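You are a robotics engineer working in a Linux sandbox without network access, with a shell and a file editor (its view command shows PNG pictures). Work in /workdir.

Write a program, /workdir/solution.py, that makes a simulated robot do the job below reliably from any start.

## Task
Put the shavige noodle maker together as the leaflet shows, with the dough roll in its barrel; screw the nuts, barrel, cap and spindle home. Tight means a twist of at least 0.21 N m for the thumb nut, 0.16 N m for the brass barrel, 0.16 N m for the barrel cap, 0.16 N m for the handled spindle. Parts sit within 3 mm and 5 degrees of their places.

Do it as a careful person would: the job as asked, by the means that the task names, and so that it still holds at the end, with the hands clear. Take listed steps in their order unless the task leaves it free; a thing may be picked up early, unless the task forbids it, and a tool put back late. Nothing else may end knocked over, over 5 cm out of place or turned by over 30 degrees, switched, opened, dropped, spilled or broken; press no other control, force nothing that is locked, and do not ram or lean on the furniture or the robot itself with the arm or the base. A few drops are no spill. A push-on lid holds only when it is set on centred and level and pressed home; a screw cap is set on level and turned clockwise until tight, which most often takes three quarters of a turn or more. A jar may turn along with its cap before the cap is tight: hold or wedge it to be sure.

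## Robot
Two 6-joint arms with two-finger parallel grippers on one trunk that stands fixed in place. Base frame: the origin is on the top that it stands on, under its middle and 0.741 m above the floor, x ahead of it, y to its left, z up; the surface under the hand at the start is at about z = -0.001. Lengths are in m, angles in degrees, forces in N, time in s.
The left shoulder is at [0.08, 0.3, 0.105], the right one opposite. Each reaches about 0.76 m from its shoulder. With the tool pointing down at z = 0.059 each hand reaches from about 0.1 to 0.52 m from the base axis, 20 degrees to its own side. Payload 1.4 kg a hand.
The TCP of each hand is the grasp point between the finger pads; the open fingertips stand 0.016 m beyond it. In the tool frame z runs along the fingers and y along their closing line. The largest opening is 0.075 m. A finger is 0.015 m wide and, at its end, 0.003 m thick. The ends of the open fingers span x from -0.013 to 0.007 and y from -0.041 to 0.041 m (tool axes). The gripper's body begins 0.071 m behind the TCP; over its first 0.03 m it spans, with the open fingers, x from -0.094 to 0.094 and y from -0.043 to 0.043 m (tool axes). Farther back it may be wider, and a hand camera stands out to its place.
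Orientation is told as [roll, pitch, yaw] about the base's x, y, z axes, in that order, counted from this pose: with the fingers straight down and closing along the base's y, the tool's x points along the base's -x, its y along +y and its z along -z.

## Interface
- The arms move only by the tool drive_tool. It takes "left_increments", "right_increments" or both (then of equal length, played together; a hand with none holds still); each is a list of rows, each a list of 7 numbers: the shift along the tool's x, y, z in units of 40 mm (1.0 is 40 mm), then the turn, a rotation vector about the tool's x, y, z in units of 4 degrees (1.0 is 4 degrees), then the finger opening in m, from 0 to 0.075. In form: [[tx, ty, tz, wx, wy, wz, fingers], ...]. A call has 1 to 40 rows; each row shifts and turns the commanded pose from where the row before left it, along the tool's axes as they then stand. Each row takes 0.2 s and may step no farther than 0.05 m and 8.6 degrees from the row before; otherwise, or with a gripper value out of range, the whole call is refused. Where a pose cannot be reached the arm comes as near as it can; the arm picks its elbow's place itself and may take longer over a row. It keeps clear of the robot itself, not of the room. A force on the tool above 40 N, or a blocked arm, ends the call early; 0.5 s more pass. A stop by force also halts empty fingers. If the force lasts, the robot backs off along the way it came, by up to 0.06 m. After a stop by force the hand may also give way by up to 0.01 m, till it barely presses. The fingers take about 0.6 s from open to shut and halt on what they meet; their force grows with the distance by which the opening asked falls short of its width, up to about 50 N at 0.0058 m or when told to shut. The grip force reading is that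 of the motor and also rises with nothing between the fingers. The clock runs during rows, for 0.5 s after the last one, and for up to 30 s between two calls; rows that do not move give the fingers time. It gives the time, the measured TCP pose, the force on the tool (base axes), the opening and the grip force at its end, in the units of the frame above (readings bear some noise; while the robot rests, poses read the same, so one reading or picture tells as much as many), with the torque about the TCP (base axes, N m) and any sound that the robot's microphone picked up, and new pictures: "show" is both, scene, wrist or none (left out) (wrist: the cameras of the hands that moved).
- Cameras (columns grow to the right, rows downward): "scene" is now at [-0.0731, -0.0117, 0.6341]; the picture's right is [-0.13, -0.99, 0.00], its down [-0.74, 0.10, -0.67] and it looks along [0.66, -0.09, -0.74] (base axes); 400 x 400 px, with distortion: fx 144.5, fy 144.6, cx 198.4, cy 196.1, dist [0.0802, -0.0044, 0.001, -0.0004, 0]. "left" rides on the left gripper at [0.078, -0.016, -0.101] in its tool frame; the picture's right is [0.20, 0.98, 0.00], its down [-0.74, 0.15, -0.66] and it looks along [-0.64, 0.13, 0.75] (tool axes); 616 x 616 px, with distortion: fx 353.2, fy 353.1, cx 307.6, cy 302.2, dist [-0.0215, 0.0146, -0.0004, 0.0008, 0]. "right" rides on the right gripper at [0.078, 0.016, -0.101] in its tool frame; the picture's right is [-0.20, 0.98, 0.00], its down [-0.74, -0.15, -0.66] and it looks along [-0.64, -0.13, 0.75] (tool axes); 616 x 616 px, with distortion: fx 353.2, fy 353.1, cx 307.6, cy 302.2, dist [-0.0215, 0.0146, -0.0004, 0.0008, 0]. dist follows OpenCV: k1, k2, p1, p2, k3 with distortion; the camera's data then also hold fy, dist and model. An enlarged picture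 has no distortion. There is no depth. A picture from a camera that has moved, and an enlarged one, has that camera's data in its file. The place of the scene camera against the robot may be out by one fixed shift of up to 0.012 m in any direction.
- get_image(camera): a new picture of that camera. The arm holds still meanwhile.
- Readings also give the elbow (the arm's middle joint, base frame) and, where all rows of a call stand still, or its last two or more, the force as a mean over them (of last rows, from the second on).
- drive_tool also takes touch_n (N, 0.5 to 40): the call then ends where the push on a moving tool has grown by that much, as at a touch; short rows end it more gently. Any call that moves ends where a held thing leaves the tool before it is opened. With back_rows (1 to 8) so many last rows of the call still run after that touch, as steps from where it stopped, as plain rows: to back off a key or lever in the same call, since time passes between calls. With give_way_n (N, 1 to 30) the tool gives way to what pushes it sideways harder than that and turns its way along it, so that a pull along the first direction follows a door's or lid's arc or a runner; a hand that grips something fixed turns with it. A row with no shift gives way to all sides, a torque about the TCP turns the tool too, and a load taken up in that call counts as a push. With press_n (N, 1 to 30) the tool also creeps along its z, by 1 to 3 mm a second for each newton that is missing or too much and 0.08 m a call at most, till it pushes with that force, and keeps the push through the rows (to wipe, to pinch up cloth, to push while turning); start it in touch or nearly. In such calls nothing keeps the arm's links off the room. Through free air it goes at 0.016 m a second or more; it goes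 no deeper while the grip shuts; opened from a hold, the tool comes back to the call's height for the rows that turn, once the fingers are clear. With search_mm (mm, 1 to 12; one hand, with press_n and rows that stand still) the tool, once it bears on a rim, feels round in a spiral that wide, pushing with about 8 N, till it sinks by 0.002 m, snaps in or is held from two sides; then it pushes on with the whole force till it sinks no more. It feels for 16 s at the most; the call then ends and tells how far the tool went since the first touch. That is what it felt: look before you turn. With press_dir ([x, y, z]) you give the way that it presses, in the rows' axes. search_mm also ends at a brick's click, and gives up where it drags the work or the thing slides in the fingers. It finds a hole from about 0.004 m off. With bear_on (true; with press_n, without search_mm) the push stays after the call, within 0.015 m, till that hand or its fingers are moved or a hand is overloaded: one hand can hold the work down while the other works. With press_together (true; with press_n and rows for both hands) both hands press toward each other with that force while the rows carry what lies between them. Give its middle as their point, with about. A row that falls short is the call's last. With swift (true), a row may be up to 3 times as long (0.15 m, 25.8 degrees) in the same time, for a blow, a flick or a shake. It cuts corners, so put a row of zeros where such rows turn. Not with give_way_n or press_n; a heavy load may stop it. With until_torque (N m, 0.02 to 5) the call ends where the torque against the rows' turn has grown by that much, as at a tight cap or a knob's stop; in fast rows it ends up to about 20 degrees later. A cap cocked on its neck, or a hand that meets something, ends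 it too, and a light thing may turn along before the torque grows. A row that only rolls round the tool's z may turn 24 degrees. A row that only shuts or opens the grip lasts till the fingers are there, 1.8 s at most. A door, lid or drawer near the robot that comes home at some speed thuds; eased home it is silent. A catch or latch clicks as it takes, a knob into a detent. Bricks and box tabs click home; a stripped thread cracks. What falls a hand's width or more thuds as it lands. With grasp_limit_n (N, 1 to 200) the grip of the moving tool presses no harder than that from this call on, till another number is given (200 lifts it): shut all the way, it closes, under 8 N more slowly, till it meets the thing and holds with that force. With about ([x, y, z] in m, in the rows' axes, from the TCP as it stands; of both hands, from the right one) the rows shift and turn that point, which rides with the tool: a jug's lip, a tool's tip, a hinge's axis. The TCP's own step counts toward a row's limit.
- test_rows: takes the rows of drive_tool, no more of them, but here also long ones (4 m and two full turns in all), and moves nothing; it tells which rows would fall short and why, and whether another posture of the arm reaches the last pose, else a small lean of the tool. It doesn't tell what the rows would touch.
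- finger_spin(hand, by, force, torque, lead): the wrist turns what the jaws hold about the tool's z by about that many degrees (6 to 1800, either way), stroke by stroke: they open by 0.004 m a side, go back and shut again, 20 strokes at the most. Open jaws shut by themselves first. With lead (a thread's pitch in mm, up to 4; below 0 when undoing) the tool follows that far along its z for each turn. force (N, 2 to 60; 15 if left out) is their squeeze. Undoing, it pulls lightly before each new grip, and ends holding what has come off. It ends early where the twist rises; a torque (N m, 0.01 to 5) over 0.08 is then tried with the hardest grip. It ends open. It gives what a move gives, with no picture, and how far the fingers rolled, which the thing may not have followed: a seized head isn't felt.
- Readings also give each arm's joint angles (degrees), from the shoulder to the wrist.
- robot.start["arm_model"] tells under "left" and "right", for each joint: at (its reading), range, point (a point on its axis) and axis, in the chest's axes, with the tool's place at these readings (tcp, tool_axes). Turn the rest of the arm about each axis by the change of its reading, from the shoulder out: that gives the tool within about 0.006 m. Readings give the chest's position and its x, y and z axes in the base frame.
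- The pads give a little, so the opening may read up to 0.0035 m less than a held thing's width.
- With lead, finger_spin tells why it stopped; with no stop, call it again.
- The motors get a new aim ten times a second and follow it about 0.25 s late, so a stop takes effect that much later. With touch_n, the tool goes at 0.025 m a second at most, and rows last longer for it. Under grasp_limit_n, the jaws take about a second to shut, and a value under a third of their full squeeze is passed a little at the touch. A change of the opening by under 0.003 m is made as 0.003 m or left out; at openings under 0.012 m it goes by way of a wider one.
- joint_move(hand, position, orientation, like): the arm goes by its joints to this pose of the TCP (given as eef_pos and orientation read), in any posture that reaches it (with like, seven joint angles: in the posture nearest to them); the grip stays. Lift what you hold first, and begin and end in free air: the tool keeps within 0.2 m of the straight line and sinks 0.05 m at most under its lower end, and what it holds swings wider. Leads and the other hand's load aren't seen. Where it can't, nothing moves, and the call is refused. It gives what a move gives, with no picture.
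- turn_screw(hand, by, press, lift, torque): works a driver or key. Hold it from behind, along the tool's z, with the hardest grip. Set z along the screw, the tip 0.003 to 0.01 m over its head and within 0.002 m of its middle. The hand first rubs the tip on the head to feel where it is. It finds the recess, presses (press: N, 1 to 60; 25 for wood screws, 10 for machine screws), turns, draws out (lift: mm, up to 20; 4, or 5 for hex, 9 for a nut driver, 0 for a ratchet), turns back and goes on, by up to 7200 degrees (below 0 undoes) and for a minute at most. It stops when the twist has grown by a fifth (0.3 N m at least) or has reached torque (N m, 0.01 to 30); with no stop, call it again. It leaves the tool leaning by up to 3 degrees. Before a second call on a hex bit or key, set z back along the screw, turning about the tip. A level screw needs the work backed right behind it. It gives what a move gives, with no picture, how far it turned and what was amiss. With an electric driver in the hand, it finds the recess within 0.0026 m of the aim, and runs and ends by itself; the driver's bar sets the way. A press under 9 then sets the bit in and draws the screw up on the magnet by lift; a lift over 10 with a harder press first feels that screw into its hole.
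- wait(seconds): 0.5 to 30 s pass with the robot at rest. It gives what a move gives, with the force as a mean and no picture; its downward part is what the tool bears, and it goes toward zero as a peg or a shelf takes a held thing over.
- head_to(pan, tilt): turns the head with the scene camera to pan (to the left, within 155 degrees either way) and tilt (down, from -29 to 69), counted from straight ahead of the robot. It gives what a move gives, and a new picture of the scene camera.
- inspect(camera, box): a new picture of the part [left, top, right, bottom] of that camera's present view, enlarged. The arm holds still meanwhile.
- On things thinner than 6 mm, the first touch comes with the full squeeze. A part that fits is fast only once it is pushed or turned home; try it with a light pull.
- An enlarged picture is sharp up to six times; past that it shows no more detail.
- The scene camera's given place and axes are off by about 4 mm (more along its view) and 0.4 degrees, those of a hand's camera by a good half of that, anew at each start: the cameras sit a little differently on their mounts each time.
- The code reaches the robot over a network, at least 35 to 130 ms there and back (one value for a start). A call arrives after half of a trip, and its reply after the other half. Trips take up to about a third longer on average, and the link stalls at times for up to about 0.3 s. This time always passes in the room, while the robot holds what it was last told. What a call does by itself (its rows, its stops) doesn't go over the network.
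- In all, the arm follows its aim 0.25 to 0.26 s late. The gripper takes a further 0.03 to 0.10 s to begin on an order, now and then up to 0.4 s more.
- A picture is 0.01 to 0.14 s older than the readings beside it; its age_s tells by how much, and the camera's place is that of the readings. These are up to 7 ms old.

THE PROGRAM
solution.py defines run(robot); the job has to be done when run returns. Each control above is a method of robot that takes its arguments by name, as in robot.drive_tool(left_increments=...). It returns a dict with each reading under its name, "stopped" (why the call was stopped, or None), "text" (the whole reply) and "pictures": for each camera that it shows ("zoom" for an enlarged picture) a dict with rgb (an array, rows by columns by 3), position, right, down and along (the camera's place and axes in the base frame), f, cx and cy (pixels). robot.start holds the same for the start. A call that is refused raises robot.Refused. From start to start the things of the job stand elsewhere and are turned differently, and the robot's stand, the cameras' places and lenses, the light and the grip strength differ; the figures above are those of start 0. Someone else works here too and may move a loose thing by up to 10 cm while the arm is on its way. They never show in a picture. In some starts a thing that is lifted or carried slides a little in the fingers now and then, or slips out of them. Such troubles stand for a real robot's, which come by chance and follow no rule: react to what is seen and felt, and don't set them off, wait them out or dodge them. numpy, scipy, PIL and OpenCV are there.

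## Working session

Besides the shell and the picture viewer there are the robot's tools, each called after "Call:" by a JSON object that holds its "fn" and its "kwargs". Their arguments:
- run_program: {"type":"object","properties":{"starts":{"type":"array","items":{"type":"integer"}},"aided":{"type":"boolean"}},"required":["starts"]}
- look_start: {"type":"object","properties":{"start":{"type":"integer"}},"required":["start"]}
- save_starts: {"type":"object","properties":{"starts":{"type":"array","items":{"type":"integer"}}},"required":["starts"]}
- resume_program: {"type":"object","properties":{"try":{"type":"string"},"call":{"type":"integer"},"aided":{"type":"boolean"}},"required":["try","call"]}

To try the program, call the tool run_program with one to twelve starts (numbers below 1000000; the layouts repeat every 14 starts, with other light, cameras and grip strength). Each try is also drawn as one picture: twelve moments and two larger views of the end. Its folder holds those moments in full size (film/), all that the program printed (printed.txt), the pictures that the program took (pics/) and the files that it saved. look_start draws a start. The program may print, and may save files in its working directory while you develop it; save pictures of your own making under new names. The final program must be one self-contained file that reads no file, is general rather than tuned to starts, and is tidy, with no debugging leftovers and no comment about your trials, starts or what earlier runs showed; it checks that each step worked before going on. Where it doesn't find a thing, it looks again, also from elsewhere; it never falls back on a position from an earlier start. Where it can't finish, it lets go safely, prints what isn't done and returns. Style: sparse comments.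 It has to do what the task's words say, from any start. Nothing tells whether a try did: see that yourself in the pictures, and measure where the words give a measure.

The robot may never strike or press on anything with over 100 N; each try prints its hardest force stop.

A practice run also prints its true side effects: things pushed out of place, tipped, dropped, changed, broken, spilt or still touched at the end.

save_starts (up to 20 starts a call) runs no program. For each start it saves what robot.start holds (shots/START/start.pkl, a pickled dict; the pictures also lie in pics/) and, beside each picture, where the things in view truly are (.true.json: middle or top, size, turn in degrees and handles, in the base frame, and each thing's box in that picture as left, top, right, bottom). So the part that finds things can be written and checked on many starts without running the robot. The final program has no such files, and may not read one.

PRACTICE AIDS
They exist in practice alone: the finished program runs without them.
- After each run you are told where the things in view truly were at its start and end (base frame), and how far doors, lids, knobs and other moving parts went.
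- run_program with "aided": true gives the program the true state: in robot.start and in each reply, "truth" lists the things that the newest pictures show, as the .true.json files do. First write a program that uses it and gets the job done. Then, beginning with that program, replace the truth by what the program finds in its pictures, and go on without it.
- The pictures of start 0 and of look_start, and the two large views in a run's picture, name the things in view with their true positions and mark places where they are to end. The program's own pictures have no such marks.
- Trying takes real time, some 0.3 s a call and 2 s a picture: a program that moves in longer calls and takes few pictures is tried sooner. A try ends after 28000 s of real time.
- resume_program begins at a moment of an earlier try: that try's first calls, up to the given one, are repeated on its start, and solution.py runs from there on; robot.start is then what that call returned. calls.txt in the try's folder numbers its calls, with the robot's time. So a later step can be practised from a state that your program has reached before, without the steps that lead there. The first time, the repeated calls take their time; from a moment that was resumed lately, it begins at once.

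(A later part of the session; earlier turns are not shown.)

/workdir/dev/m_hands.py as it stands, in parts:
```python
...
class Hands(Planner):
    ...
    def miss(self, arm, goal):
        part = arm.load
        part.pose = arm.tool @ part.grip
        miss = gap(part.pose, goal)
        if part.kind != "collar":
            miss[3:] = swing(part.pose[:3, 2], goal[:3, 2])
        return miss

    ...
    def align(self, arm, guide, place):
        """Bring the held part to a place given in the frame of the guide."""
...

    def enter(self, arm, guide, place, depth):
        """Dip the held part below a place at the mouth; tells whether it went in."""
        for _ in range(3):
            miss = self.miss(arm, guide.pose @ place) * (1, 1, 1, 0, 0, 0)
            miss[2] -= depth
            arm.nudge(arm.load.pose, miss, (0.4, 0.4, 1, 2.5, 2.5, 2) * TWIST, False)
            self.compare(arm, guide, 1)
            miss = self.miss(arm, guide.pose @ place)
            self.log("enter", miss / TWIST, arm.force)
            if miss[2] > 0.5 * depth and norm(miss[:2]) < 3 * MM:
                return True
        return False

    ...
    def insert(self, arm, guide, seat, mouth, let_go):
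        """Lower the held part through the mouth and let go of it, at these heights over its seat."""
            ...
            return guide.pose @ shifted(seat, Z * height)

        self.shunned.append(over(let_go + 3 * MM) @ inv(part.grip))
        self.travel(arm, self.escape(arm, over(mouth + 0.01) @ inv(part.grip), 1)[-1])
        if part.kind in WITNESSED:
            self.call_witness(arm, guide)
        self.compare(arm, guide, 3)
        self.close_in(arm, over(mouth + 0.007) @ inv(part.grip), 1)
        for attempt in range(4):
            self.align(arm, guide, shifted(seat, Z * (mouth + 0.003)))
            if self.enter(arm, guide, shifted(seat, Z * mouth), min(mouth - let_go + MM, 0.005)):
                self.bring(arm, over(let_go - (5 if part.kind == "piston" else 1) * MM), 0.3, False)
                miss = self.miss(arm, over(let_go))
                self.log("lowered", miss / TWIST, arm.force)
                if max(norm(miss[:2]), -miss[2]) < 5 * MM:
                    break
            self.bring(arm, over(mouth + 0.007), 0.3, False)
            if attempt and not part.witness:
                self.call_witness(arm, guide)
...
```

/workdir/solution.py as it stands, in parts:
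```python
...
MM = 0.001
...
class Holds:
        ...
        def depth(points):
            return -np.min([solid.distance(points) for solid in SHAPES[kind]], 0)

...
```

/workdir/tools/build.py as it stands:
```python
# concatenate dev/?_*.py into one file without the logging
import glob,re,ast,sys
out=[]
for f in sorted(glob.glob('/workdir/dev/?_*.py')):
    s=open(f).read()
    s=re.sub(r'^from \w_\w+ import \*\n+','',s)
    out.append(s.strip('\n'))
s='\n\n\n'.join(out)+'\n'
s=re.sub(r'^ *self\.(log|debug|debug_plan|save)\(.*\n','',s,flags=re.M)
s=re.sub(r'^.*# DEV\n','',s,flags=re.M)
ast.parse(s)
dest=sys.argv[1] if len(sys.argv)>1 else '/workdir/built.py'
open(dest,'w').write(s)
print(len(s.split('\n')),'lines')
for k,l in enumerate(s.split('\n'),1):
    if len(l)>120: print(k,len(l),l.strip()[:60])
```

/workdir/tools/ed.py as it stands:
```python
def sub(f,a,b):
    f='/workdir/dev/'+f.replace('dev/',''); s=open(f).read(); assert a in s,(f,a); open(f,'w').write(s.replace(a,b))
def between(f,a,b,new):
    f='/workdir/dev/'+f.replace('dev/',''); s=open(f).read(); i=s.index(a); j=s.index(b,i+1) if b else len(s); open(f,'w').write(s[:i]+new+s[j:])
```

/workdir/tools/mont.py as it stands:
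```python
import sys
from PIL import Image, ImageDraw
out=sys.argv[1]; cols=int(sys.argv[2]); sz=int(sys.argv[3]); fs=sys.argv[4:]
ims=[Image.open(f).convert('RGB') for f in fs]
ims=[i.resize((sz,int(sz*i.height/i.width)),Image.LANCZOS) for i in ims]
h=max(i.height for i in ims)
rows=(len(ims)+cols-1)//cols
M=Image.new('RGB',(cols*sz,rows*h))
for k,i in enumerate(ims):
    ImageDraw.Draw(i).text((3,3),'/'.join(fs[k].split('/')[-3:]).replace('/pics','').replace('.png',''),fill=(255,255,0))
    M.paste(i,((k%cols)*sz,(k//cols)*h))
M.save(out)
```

View /workdir/runs/071_start220/film.png

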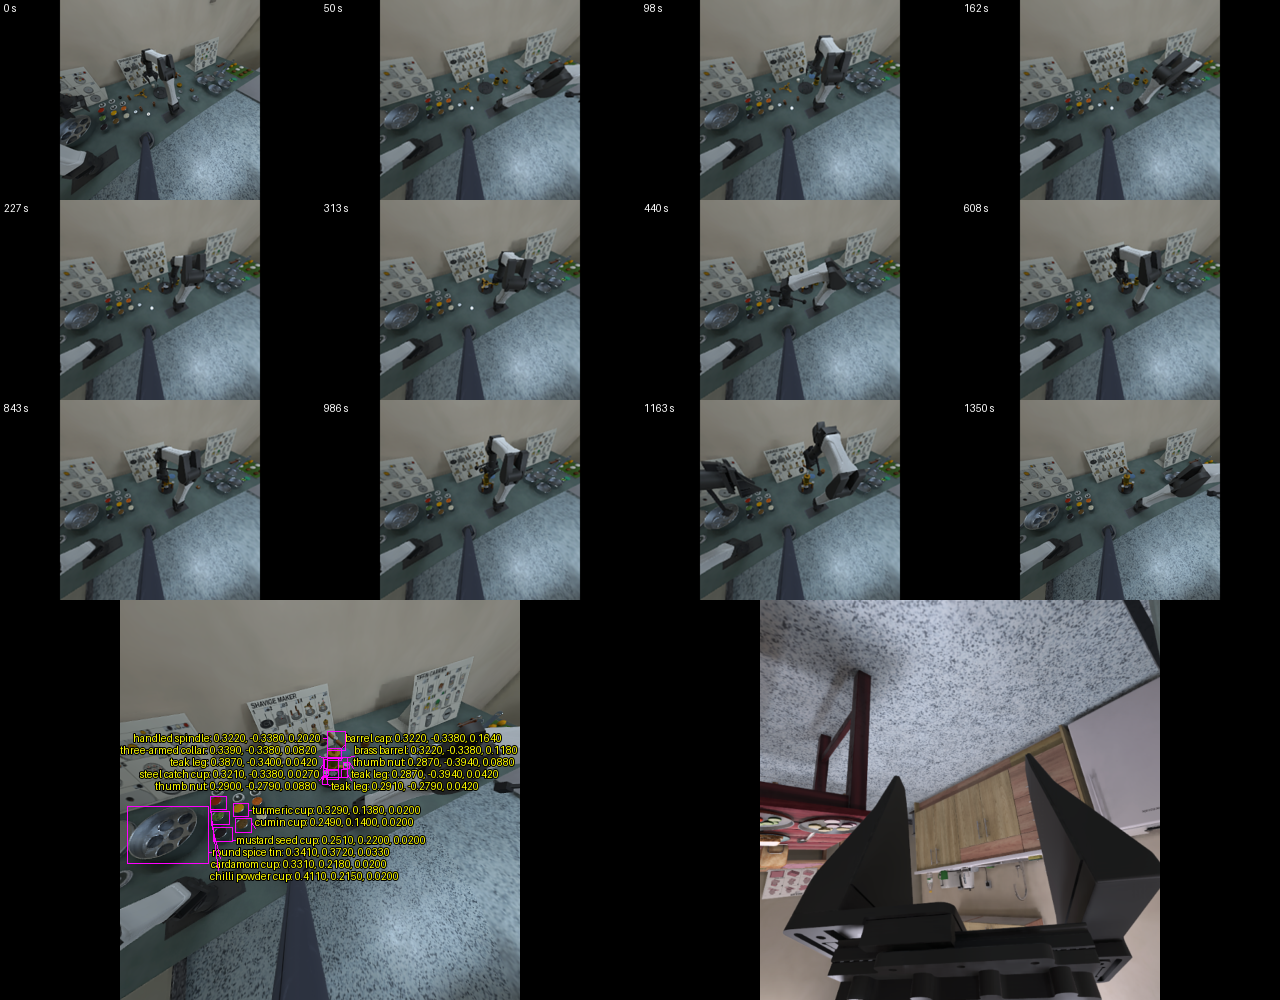

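```bash
cd /workdir; cat tools/pc.py; ls runs/071_start220/pics | grep png | tail -90 | tr '\n' ' '
```

```text
# montage of the pictures that a run took between two calls:  pc.py RUN from to [cols size]
import sys,glob,subprocess
run='runs/'+sys.argv[1]; a,b=int(sys.argv[2]),int(sys.argv[3])
L=[l.split() for l in open(run+'/calls.txt')]
pics=sorted(f for f in glob.glob(run+'/pics/*.png') if not f.split('/')[-1].startswith('000'))
n=[int(l[0]) for l in L if l[3] in('inspect','get_image','head_to')]
fs=[(k,f) for k,f in zip(n,pics) if a<=k<=b]
print(len(n),len(pics),[(k,f.split('/')[-1][:3]) for k,f in fs])
subprocess.run(['python','tools/mont.py','v/a.png']+(sys.argv[4:6] or ['5','260'])+[f for _,f in fs])
689_zoom.png 690_zoom.png 691_zoom.png 692_zoom.png 693_zoom.png 696_zoom.png 697_zoom.png 701_zoom.png 702_zoom.png 703_zoom.png 704_zoom.png 705_zoom.png 709_zoom.png 711_zoom.png 713_zoom.png 715_zoom.png 718_zoom.png 720_zoom.png 722_zoom.png 724_zoom.png 731_zoom.png 732_zoom.png 734_zoom.png 735_zoom.png 737_zoom.png 738_zoom.png 740_zoom.png 741_zoom.png 743_zoom.png 744_zoom.png 746_zoom.png 747_zoom.png 749_zoom.png 750_zoom.png 752_zoom.png 753_zoom.png 754_zoom.png 755_zoom.png 757_zoom.png 758_zoom.png 760_zoom.png 761_zoom.png 763_zoom.png 764_zoom.png 766_zoom.png 767_zoom.png 769_zoom.png 770_zoom.png 771_zoom.png 772_zoom.png 774_zoom.png 775_zoom.png 777_zoom.png 778_zoom.png 780_zoom.png 781_zoom.png 783_zoom.png 784_zoom.png 786_zoom.png 787_zoom.png 788_zoom.png 789_zoom.png 791_zoom.png 792_zoom.png 794_zoom.png 795_zoom.png 797_zoom.png 798_zoom.png 801_zoom.png 802_zoom.png 804_zoom.png 805_zoom.png 807_zoom.png 808_zoom.png 814_zoom.png 819_zoom.png 821_zoom.png 823_zoom.png 832_zoom.png 833_zoom.png 835_zoom.png 836_zoom.png 838_zoom.png 839_zoom.png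 841_zoom.png 842_zoom.png 851_zoom.png 913_zoom.png 915_zoom.png 929_zoom.png 
```

```bash
cd /workdir && P=runs/071_start220/pics; python tools/mont.py v/a.png 4 400 $P/737_zoom.png $P/738_zoom.png $P/743_zoom.png $P/744_zoom.png $P/749_zoom.png $P/750_zoom.png $P/783_zoom.png $P/784_zoom.png $P/838_zoom.png $P/839_zoom.png $P/841_zoom.png $P/842_zoom.png
```

```text
(no output)
```

View /workdir/v/a.png

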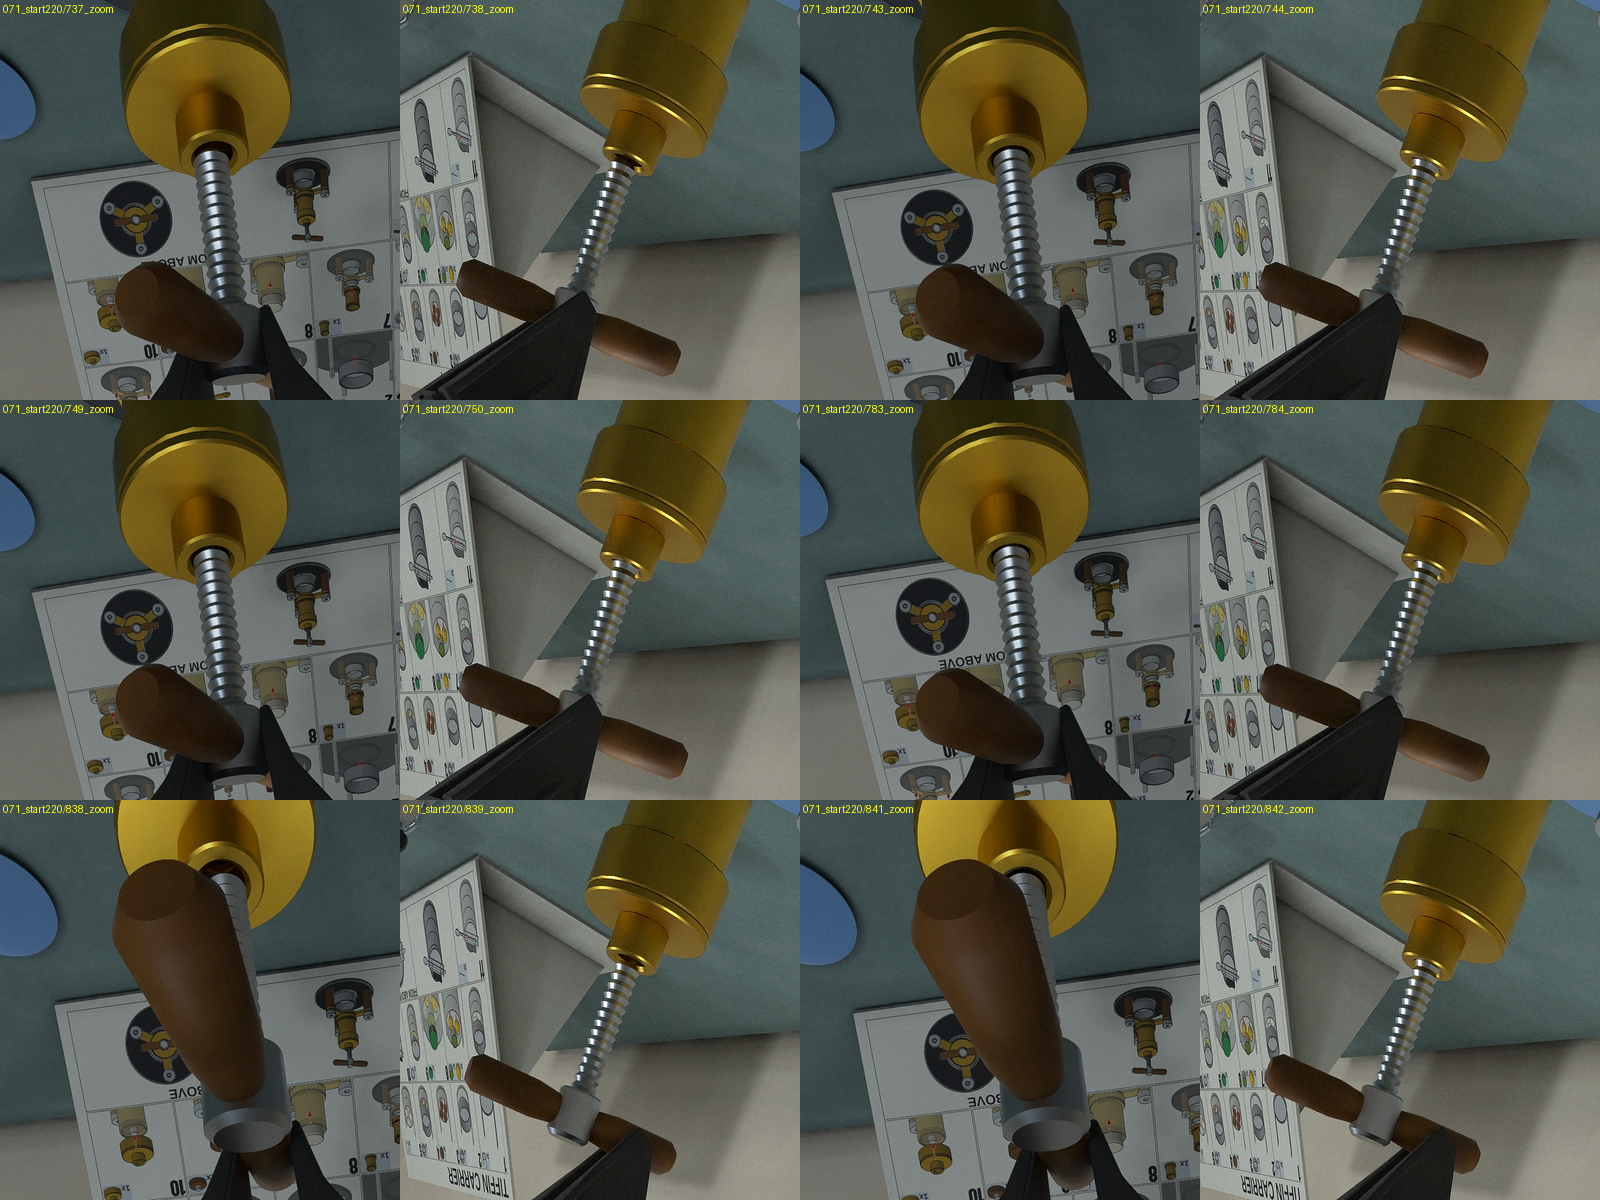

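```bash
cd /workdir && for r in runs/05[0-9]_start* runs/06[0-9]_start* runs/070*; do if [ -f $r/log.txt ]; then s=$(awk '/STEP 13/{f=1} f&&$3=="enter"{gsub(/[\[\]]/," "); printf "(%.1f %.1f) ", sqrt($4*$4+$5*$5), $6}' $r/log.txt); [ -n "$s" ] && echo "${r#runs/}: $s"; fi; done | cut -c1-200
```

```text
050_start43: (0.7 3.9) 
050_start46: (0.7 3.0) 
050_start47: (1.0 3.4) 
050_start49: (0.8 4.4) 
050_start52: (0.5 2.9) 
050_start55: (0.6 4.4) 
053_start52: (0.4 2.8) 
054_start56: (0.8 2.3) (0.7 4.1) 
054_start58: (0.7 3.7) 
054_start61: (1.0 2.2) (0.8 3.4) 
054_start62: (0.9 3.5) 
054_start65: (0.7 4.3) 
061_start110: (1.5 2.2) (0.9 2.0) (1.2 2.0) (0.7 2.6) 
061_start132: (0.6 0.3) (0.5 0.4) (3.8 1.3) (0.2 0.3) (1.6 0.3) (6.0 -0.2) (1.8 0.3) (1.9 0.7) (1.9 0.9) (0.9 0.3) (1.7 0.4) (3.7 1.3) (0.1 3.9) 
061_start136: (0.7 2.6) 
061_start79: (2.7 3.4) 
062_start100: (0.6 0.5) (0.3 0.3) (0.7 1.7) (1.4 1.2) (0.5 1.9) (0.3 1.8) (1.9 4.2) 
062_start103: (1.6 3.8) 
062_start106: (0.7 4.3) 
062_start132: (0.7 2.8) 
062_start54: (1.3 1.9) (0.4 2.1) (0.3 2.0) (0.3 2.7) 
062_start68: (1.4 2.6) 
068_start206: (0.5 3.1) 
068_start207: (1.3 2.8) 
068_start208: (0.5 2.9) 
068_start209: (0.2 2.8) 
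068_start210: (0.4 3.0) 
068_start211: (0.7 3.2) 
069_start212: (1.4 3.9) 
069_start213: (0.2 3.1) 
069_start215: (0.7 4.1) 
069_start216: (0.6 3.9) 
069_start217: (0.2 2.9) 
070_start214: (2.6 4.3) 
```

```bash
cd /workdir && python - <<'E'
import sys; sys.path.insert(0,'tools')
from ed import sub
sub('m_hands.py','''    def enter(self, arm, guide, place, depth):
        """Dip the held part below a place at the mouth; tells whether it went in."""''','''    def enter(self, arm, guide, place, depth, share):
        """Dip the held part below a place at the mouth; tells whether it went in by that share of the depth."""''')
sub('m_hands.py','if miss[2] > 0.5 * depth and','if miss[2] > share * depth and')
sub('m_hands.py','''        for attempt in range(4):
            self.align(''','''        for attempt, share in enumerate((0.48, 0.4, 0.34, 0.3)):
            self.align(''')
sub('m_hands.py','min(mouth - let_go + MM, 0.005)):','min(mouth - let_go + MM, 0.005), share):')
E
export OMP_NUM_THREADS=1 OPENBLAS_NUM_THREADS=1; (python -u tools/dry.py 1 > /tmp/p0.txt 2>&1 & python -u tools/dry.py 10 > /tmp/p1.txt 2>&1; wait); cat /tmp/p0.txt /tmp/p1.txt
python tools/build.py /workdir/solution.py && python -c "import solution" && diff solution.py bak/solution_071.py; cp solution.py bak/solution_072.py; mkdir -p bak/dev_072; cp dev/?_*.py bak/dev_072/
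```

```text
1 barr R l-45 | pist R l37 | cap R l45 | spin* R l-127 | spin R l75 | [ 30. -46.  44.  44.  49.] wit az49 el19 d0.56 cpu 51s sim 776s calls 506
10 spin R l37 | [ 30. -52.  38.  38.  11.] wit az66 el12 d0.53 cpu 27s sim 746s calls 497
2216 lines
1750,1751c1750,1751
<     def enter(self, arm, guide, place, depth, share):
<         """Dip the held part below a place at the mouth; tells whether it went in by that share of the depth."""
---
>     def enter(self, arm, guide, place, depth):
>         """Dip the held part below a place at the mouth; tells whether it went in."""
1758c1758
<             if miss[2] > share * depth and norm(miss[:2]) < 3 * MM:
---
>             if miss[2] > 0.5 * depth and norm(miss[:2]) < 3 * MM:
1780c1780
<         for attempt, share in enumerate((0.48, 0.4, 0.34, 0.3)):
---
>         for attempt in range(4):
1782c1782
<             if self.enter(arm, guide, shifted(seat, Z * mouth), min(mouth - let_go + MM, 0.005), share):
---
>             if self.enter(arm, guide, shifted(seat, Z * mouth), min(mouth - let_go + MM, 0.005)):
```

Call:
{"fn": "run_program", "kwargs": {"starts": [225,226,227,228,229,230,231]}}

```text
start 225: the program ran to its end; ended at 1193 s after 786 calls; force stops 0; side effects: none; picture: runs/072_start225/film.png
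truly, at the start (base frame, m): steel catch cup middle [0.254, -0.679, 0.006], turned 79.0 degrees; teak leg middle [0.469, 0.001, 0.021], turned 70.0 degrees; teak leg middle [0.101, 0.047, 0.021], turned 174.0 degrees; teak leg middle [0.191, -0.098, 0.021], turned -171.0 degrees; three-armed collar middle [0.391, -0.118, 0.001], turned 96.0 degrees; steamed dough roll middle [0.462, -0.484, 0.011], turned 149.0 degrees; teak piston middle [0.51, -0.654, 0.003], turned 124.0 degrees; thumb nut middle [0.192, -0.224, -0.001], turned 6.0 degrees; thumb nut middle [0.235, -0.035, -0.001], turned -108.0 degrees; thumb nut middle [0.296, 0.015, -0.001], turned 26.0 degrees; brass barrel middle [0.309, -0.558, 0.018], turned 155.0 degrees; barrel cap middle [0.614, -0.607, 0.011], turned 11.0 degrees; handled spindle middle [0.469, -0.578, 0.001], turned -167.0 degrees; chilli powder cup middle [0.397, 0.255, 0.011], turned 94.0 degrees; cardamom cup middle [0.317, 0.25, 0.011], turned 94.0 degrees; window cup lid middle [0.477, 0.26, 0.001], turned 94.0 degrees
truly, at the end (base frame, m): steel catch cup middle [0.355, -0.303, 0.018], turned 141.0 degrees; teak leg middle [0.423, -0.3, 0.033], turned 40.0 degrees; teak leg middle [0.321, -0.248, 0.033], turned 119.0 degrees; teak leg middle [0.326, -0.362, 0.033], turned 130.0 degrees; three-armed collar middle [0.348, -0.29, 0.073], turned 33.0 degrees; thumb nut middle [0.326, -0.362, 0.079], turned -13.0 degrees; thumb nut middle [0.422, -0.3, 0.079], turned -180.0 degrees; thumb nut middle [0.32, -0.248, 0.079], turned -27.0 degrees; brass barrel middle [0.357, -0.304, 0.108], turned 112.0 degrees; barrel cap middle [0.357, -0.304, 0.154], turned 53.0 degrees; handled spindle middle [0.357, -0.304, 0.193], turned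 73.0 degrees; round spice tin middle [0.313, 0.405, 0.024], turned -86.0 degrees; cardamom cup middle [0.317, 0.25, 0.011], turned 94.0 degrees; mustard seed cup middle [0.238, 0.245, 0.011], turned 94.0 degrees; chilli powder cup middle [0.397, 0.255, 0.011], turned 94.0 degrees; turmeric cup middle [0.322, 0.17, 0.011], turned 94.0 degrees
The noodle maker is put together.

start 226: the program ran to its end; ended at 1227 s after 769 calls; force stops 0; side effects: none; picture: runs/072_start226/film.png
truly, at the start (base frame, m): steel catch cup middle [0.297, -0.411, 0.011], turned -12.0 degrees; teak leg middle [0.455, -0.182, 0.026], turned 80.0 degrees; teak leg middle [0.162, -0.125, 0.026], turned 62.0 degrees; teak leg middle [0.224, -0.122, 0.026], turned 27.0 degrees; three-armed collar middle [0.432, -0.017, 0.006], turned 174.0 degrees; noodle sieve middle [0.065, -0.455, 0.002], turned 86.0 degrees; steamed dough roll middle [0.21, -0.551, 0.014], turned -131.0 degrees; teak piston middle [0.205, -0.461, 0.008], turned -39.0 degrees; thumb nut middle [0.223, 0.063, 0.004], turned 135.0 degrees; thumb nut middle [0.178, -0.204, 0.004], turned -64.0 degrees; thumb nut middle [0.116, -0.193, 0.004], turned -155.0 degrees; brass barrel middle [0.329, -0.124, 0.023], turned -176.0 degrees; barrel cap middle [0.343, -0.671, 0.016], turned -145.0 degrees; handled spindle middle [0.505, -0.64, 0.006], turned 174.0 degrees; chilli powder cup middle [0.431, 0.285, 0.016], turned 84.0 degrees; cardamom cup middle [0.351, 0.293, 0.016], turned 84.0 degrees
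truly, at the end (base frame, m): steel catch cup middle [0.3, -0.259, 0.023], turned 11.0 degrees; teak leg middle [0.26, -0.312, 0.037], turned 50.0 degrees; teak leg middle [0.273, -0.199, 0.037], turned 45.0 degrees; teak leg middle [0.364, -0.266, 0.037], turned -23.0 degrees; three-armed collar middle [0.289, -0.273, 0.077], turned 144.0 degrees; thumb nut middle [0.272, -0.199, 0.083], turned 84.0 degrees; thumb nut middle [0.26, -0.313, 0.083], turned -165.0 degrees; thumb nut middle [0.364, -0.266, 0.083], turned 68.0 degrees; brass barrel middle [0.299, -0.26, 0.113], turned -136.0 degrees; barrel cap middle [0.299, -0.26, 0.159], turned -83.0 degrees; handled spindle middle [0.299, -0.26, 0.198], turned -7.0 degrees; tiffin tin middle [-0.031, -0.716, 0.019], turned 84.0 degrees; mustard seed cup middle [0.271, 0.301, 0.016], turned 84.0 degrees; cardamom cup middle [0.351, 0.293, 0.016], turned 84.0 degrees; round spice tin middle [0.372, 0.447, 0.029], turned -96.0 degrees; tiffin tin middle [-0.046, -0.865, 0.019], turned 84.0 degrees
Trying again: the piston does not sit right.
The noodle maker is put together.

start 227: the program ran to its end; ended at 1332 s after 763 calls; force stops 0; side effects: none; picture: runs/072_start227/film.png
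truly, at the start (base frame, m): steel catch cup middle [0.29, -0.289, 0.005], turned 165.0 degrees; teak leg middle [0.344, 0.032, 0.02], turned -99.0 degrees; teak leg middle [0.24, 0.161, 0.02], turned -42.0 degrees; teak leg middle [0.267, 0.085, 0.02], turned 17.0 degrees; three-armed collar middle [0.42, 0.146, 0.0], turned -101.0 degrees; noodle sieve middle [0.299, -0.412, -0.004], turned -77.0 degrees; steamed dough roll middle [0.434, -0.232, 0.01], turned -88.0 degrees; teak piston middle [0.099, -0.093, 0.003], turned -110.0 degrees; thumb nut middle [0.183, 0.11, -0.002], turned 104.0 degrees; thumb nut middle [0.148, -0.032, -0.002], turned 92.0 degrees; thumb nut middle [0.147, 0.195, -0.002], turned -58.0 degrees; brass barrel middle [0.189, -0.291, 0.018], turned 108.0 degrees; barrel cap middle [0.443, -0.486, 0.011], turned -107.0 degrees; handled spindle middle [0.405, -0.346, 0.029], turned 1.0 degrees; window cup lid middle [0.399, 0.293, 0.0], turned 83.0 degrees; masoor dal cup middle [0.32, 0.302, 0.01], turned 83.0 degrees
truly, at the end (base frame, m): steel catch cup middle [0.28, -0.091, 0.017], turned 175.0 degrees; teak leg middle [0.24, -0.142, 0.032], turned -107.0 degrees; teak leg middle [0.255, -0.03, 0.032], turned -64.0 degrees; teak leg middle [0.345, -0.099, 0.032], turned -9.0 degrees; three-armed collar middle [0.296, -0.093, 0.072], turned -98.0 degrees; thumb nut middle [0.345, -0.099, 0.078], turned 45.0 degrees; thumb nut middle [0.24, -0.143, 0.078], turned 52.0 degrees; thumb nut middle [0.255, -0.029, 0.078], turned -12.0 degrees; brass barrel middle [0.28, -0.091, 0.108], turned 40.0 degrees; barrel cap middle [0.28, -0.091, 0.154], turned -44.0 degrees; handled spindle middle [0.28, -0.091, 0.192], turned 72.0 degrees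; tiffin tin middle [-0.071, -0.693, 0.014], turned 83.0 degrees; tiffin tin middle [-0.054, -0.544, 0.014], turned 83.0 degrees; shallow tiffin lid middle [0.08, -0.71, -0.001], turned 83.0 degrees; tiffin tin middle [0.097, -0.561, 0.014], turned 83.0 degrees
Trying again: stopped in row 3 (left hand): the held thing left the tool; the commanded pose is now the measured one.
The noodle maker is put together.

start 228: the program ran to its end; ended at 1118 s after 737 calls; force stops 0; side effects: none; picture: runs/072_start228/film.png
truly, at the start (base frame, m): steel catch cup middle [0.164, -0.524, 0.01], turned 132.0 degrees; teak leg middle [0.212, 0.07, 0.025], turned 26.0 degrees; teak leg middle [0.011, -0.119, 0.025], turned 62.0 degrees; teak leg middle [0.124, 0.101, 0.025], turned 124.0 degrees; three-armed collar middle [0.387, -0.009, 0.005], turned -87.0 degrees; noodle sieve middle [0.259, -0.472, 0.001], turned 129.0 degrees; steamed dough roll middle [0.352, -0.438, 0.016], turned 169.0 degrees; teak piston middle [0.635, -0.596, 0.008], turned 162.0 degrees; thumb nut middle [0.096, -0.11, 0.003], turned 52.0 degrees; thumb nut middle [0.146, -0.176, 0.003], turned -76.0 degrees; thumb nut middle [0.162, -0.053, 0.003], turned 166.0 degrees; brass barrel middle [0.157, -0.409, 0.023], turned -58.0 degrees; barrel cap middle [0.435, -0.639, 0.016], turned -131.0 degrees; handled spindle middle [0.618, -0.473, 0.04], turned 64.0 degrees; chilli powder cup middle [0.341, 0.305, 0.015], turned 96.0 degrees; window cup lid middle [0.42, 0.314, 0.005], turned 96.0 degrees
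truly, at the end (base frame, m): steel catch cup middle [0.329, -0.255, 0.022], turned -152.0 degrees; teak leg middle [0.29, -0.201, 0.037], turned -29.0 degrees; teak leg middle [0.395, -0.248, 0.037], turned -12.0 degrees; teak leg middle [0.302, -0.315, 0.037], turned 38.0 degrees; three-armed collar middle [0.346, -0.253, 0.077], turned -84.0 degrees; thumb nut middle [0.394, -0.248, 0.083], turned -20.0 degrees; thumb nut middle [0.301, -0.315, 0.083], turned -117.0 degrees; thumb nut middle [0.29, -0.201, 0.083], turned 109.0 degrees; brass barrel middle [0.329, -0.255, 0.113], turned -173.0 degrees; barrel cap middle [0.329, -0.255, 0.159], turned -85.0 degrees; handled spindle middle [0.329, -0.255, 0.197], turned 56.0 degrees; round spice tin middle [0.249, 0.45, 0.028], turned -84.0 degrees; cardamom cup middle [0.261, 0.296, 0.015], turned 96.0 degrees; chilli powder cup middle [0.341, 0.305, 0.015], turned 96.0 degrees; mustard seed cup middle [0.182, 0.287, 0.015], turned 96.0 degrees; turmeric cup middle [0.27, 0.216, 0.015], turned 96.0 degrees
Trying again: the piston does not sit right.
The noodle maker is put together.

start 229: the program ran to its end; ended at 1181 s after 749 calls; force stops 0; side effects: none; picture: runs/072_start229/film.png
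truly, at the start (base frame, m): steel catch cup middle [0.25, -0.513, 0.007], turned -161.0 degrees; teak leg middle [0.426, -0.238, 0.022], turned -178.0 degrees; teak leg middle [0.388, -0.007, 0.022], turned -121.0 degrees; teak leg middle [0.101, -0.096, 0.022], turned 180.0 degrees; three-armed collar middle [0.375, -0.142, 0.002], turned 177.0 degrees; noodle sieve middle [0.165, -0.242, -0.002], turned -179.0 degrees; steamed dough roll middle [0.42, -0.699, 0.01], turned -137.0 degrees; teak piston middle [0.144, -0.652, 0.005], turned -137.0 degrees; thumb nut middle [0.514, -0.095, 0.0], turned 51.0 degrees; thumb nut middle [0.207, -0.071, 0.0], turned -141.0 degrees; thumb nut middle [0.173, -0.385, 0.0], turned 74.0 degrees; brass barrel middle [0.331, -0.619, 0.02], turned -23.0 degrees; barrel cap middle [0.066, -0.524, 0.013], turned -158.0 degrees; handled spindle middle [0.554, -0.653, 0.002], turned -67.0 degrees; chilli powder cup middle [0.388, 0.212, 0.012], turned 88.0 degrees; round spice tin middle [0.317, 0.369, 0.025], turned -92.0 degrees
truly, at the end (base frame, m): steel catch cup middle [0.297, -0.341, 0.019], turned -114.0 degrees; teak leg middle [0.363, -0.342, 0.034], turned 161.0 degrees; teak leg middle [0.263, -0.397, 0.034], turned -172.0 degrees; teak leg middle [0.267, -0.283, 0.034], turned 132.0 degrees; three-armed collar middle [0.288, -0.355, 0.074], turned 148.0 degrees; thumb nut middle [0.364, -0.343, 0.08], turned 68.0 degrees; thumb nut middle [0.266, -0.283, 0.08], turned 159.0 degrees; thumb nut middle [0.263, -0.397, 0.08], turned 111.0 degrees; brass barrel middle [0.297, -0.341, 0.11], turned -179.0 degrees; barrel cap middle [0.297, -0.341, 0.156], turned -70.0 degrees; handled spindle middle [0.297, -0.341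, 0.194], turned 57.0 degrees; round spice tin middle [0.317, 0.369, 0.025], turned -92.0 degrees; cardamom cup middle [0.308, 0.214, 0.012], turned 88.0 degrees; mustard seed cup middle [0.228, 0.216, 0.012], turned 88.0 degrees; chilli powder cup middle [0.388, 0.212, 0.012], turned 88.0 degrees; turmeric cup middle [0.306, 0.134, 0.012], turned 88.0 degrees
Trying again: no room to take the spindle that way.
The noodle maker is put together.

start 230: the program ran to its end; ended at 1368 s after 899 calls; force stops 0; side effects: none; picture: runs/072_start230/film.png
truly, at the start (base frame, m): steel catch cup middle [0.195, -0.223, 0.01], turned -37.0 degrees; teak leg middle [0.253, 0.198, 0.025], turned 39.0 degrees; teak leg middle [0.207, 0.166, 0.025], turned -175.0 degrees; teak leg middle [0.149, 0.069, 0.025], turned -129.0 degrees; three-armed collar middle [0.373, 0.209, 0.005], turned -74.0 degrees; noodle sieve middle [0.134, -0.064, 0.001], turned 77.0 degrees; steamed dough roll middle [0.376, -0.408, 0.013], turned 177.0 degrees; teak piston middle [0.198, -0.319, 0.008], turned -166.0 degrees; thumb nut middle [0.092, 0.182, 0.003], turned 137.0 degrees; thumb nut middle [0.451, 0.062, 0.003], turned -53.0 degrees; thumb nut middle [0.141, 0.12, 0.003], turned 67.0 degrees; brass barrel middle [0.309, -0.208, 0.022], turned 12.0 degrees; barrel cap middle [0.369, -0.335, 0.015], turned 101.0 degrees; handled spindle middle [0.458, -0.271, 0.004], turned -93.0 degrees; window cup lid middle [0.377, 0.356, 0.005], turned 91.0 degrees; spindle holder middle [0.471, -0.312, 0.013], turned 91.0 degrees
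truly, at the end (base frame, m): steel catch cup middle [0.311, -0.039, 0.022], turned -38.0 degrees; teak leg middle [0.277, 0.017, 0.037], turned 10.0 degrees; teak leg middle [0.376, -0.04, 0.037], turned 155.0 degrees; teak leg middle [0.278, -0.097, 0.037], turned -160.0 degrees; three-armed collar middle [0.327, -0.041, 0.077], turned -90.0 degrees; thumb nut middle [0.376, -0.04, 0.083], turned -119.0 degrees; thumb nut middle [0.277, 0.017, 0.083], turned -90.0 degrees; thumb nut middle [0.277, -0.097, 0.083], turned 14.0 degrees; brass barrel middle [0.311, -0.04, 0.112], turned -159.0 degrees; barrel cap middle [0.311, -0.04, 0.158], turned 147.0 degrees; handled spindle middle [0.311, -0.04, 0.197], turned 67.0 degrees; tiffin tin middle [0.043, -0.684, 0.018], turned 91.0 degrees; tiffin tin middle [0.04, -0.534, 0.018], turned 91.0 degrees
Trying again: the piston does not sit right.
The noodle maker is put together.

start 231: the program ran to its end; ended at 1470 s after 860 calls; force stops 0; side effects: none; picture: runs/072_start231/film.png
truly, at the start (base frame, m): steel catch cup middle [0.142, -0.109, 0.014], turned 3.0 degrees; teak leg middle [0.161, 0.021, 0.029], turned 36.0 degrees; teak leg middle [0.234, 0.156, 0.029], turned -38.0 degrees; teak leg middle [0.202, -0.123, 0.029], turned 86.0 degrees; three-armed collar middle [0.389, 0.185, 0.009], turned -48.0 degrees; noodle sieve middle [0.376, -0.274, 0.005], turned 32.0 degrees; steamed dough roll middle [0.482, -0.058, 0.017], turned 60.0 degrees; thumb nut middle [0.198, 0.098, 0.007], turned -78.0 degrees; thumb nut middle [0.134, 0.246, 0.007], turned -115.0 degrees; thumb nut middle [0.056, 0.124, 0.007], turned 172.0 degrees; brass barrel middle [0.286, -0.172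, 0.036], turned 86.0 degrees; barrel cap middle [0.274, -0.257, 0.019], turned -161.0 degrees; handled spindle middle [0.497, -0.364, 0.009], turned -87.0 degrees; window cup lid middle [0.404, 0.362, 0.009], turned 91.0 degrees; masoor dal cup middle [0.324, 0.361, 0.019], turned 91.0 degrees; spindle holder middle [0.506, -0.308, 0.017], turned 104.0 degrees
truly, at the end (base frame, m): steel catch cup middle [0.333, -0.033, 0.026], turned -9.0 degrees; teak leg middle [0.299, 0.023, 0.041], turned -53.0 degrees; teak leg middle [0.3, -0.091, 0.041], turned 86.0 degrees; three-armed collar middle [0.349, -0.035, 0.081], turned -90.0 degrees; thumb nut middle [0.3, -0.091, 0.087], turned -130.0 degrees; thumb nut middle [0.299, 0.023, 0.087], turned 139.0 degrees; brass barrel middle [0.333, -0.035, 0.116], turned 86.0 degrees; barrel cap middle [0.333, -0.035, 0.162], turned -132.0 degrees; handled spindle middle [0.333, -0.035, 0.201], turned 8.0 degrees; tiffin tin middle [0.059, -0.675, 0.022], turned 91.0 degrees; tiffin tin middle [0.057, -0.525, 0.022], turned 91.0 degrees
Trying again: the nut has been moved.
Trying again: the piston does not sit right.
The noodle maker is put together.
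```

```bash
cd /workdir; cmp solution.py bak/solution_072.py && echo same
```

```text
same
```

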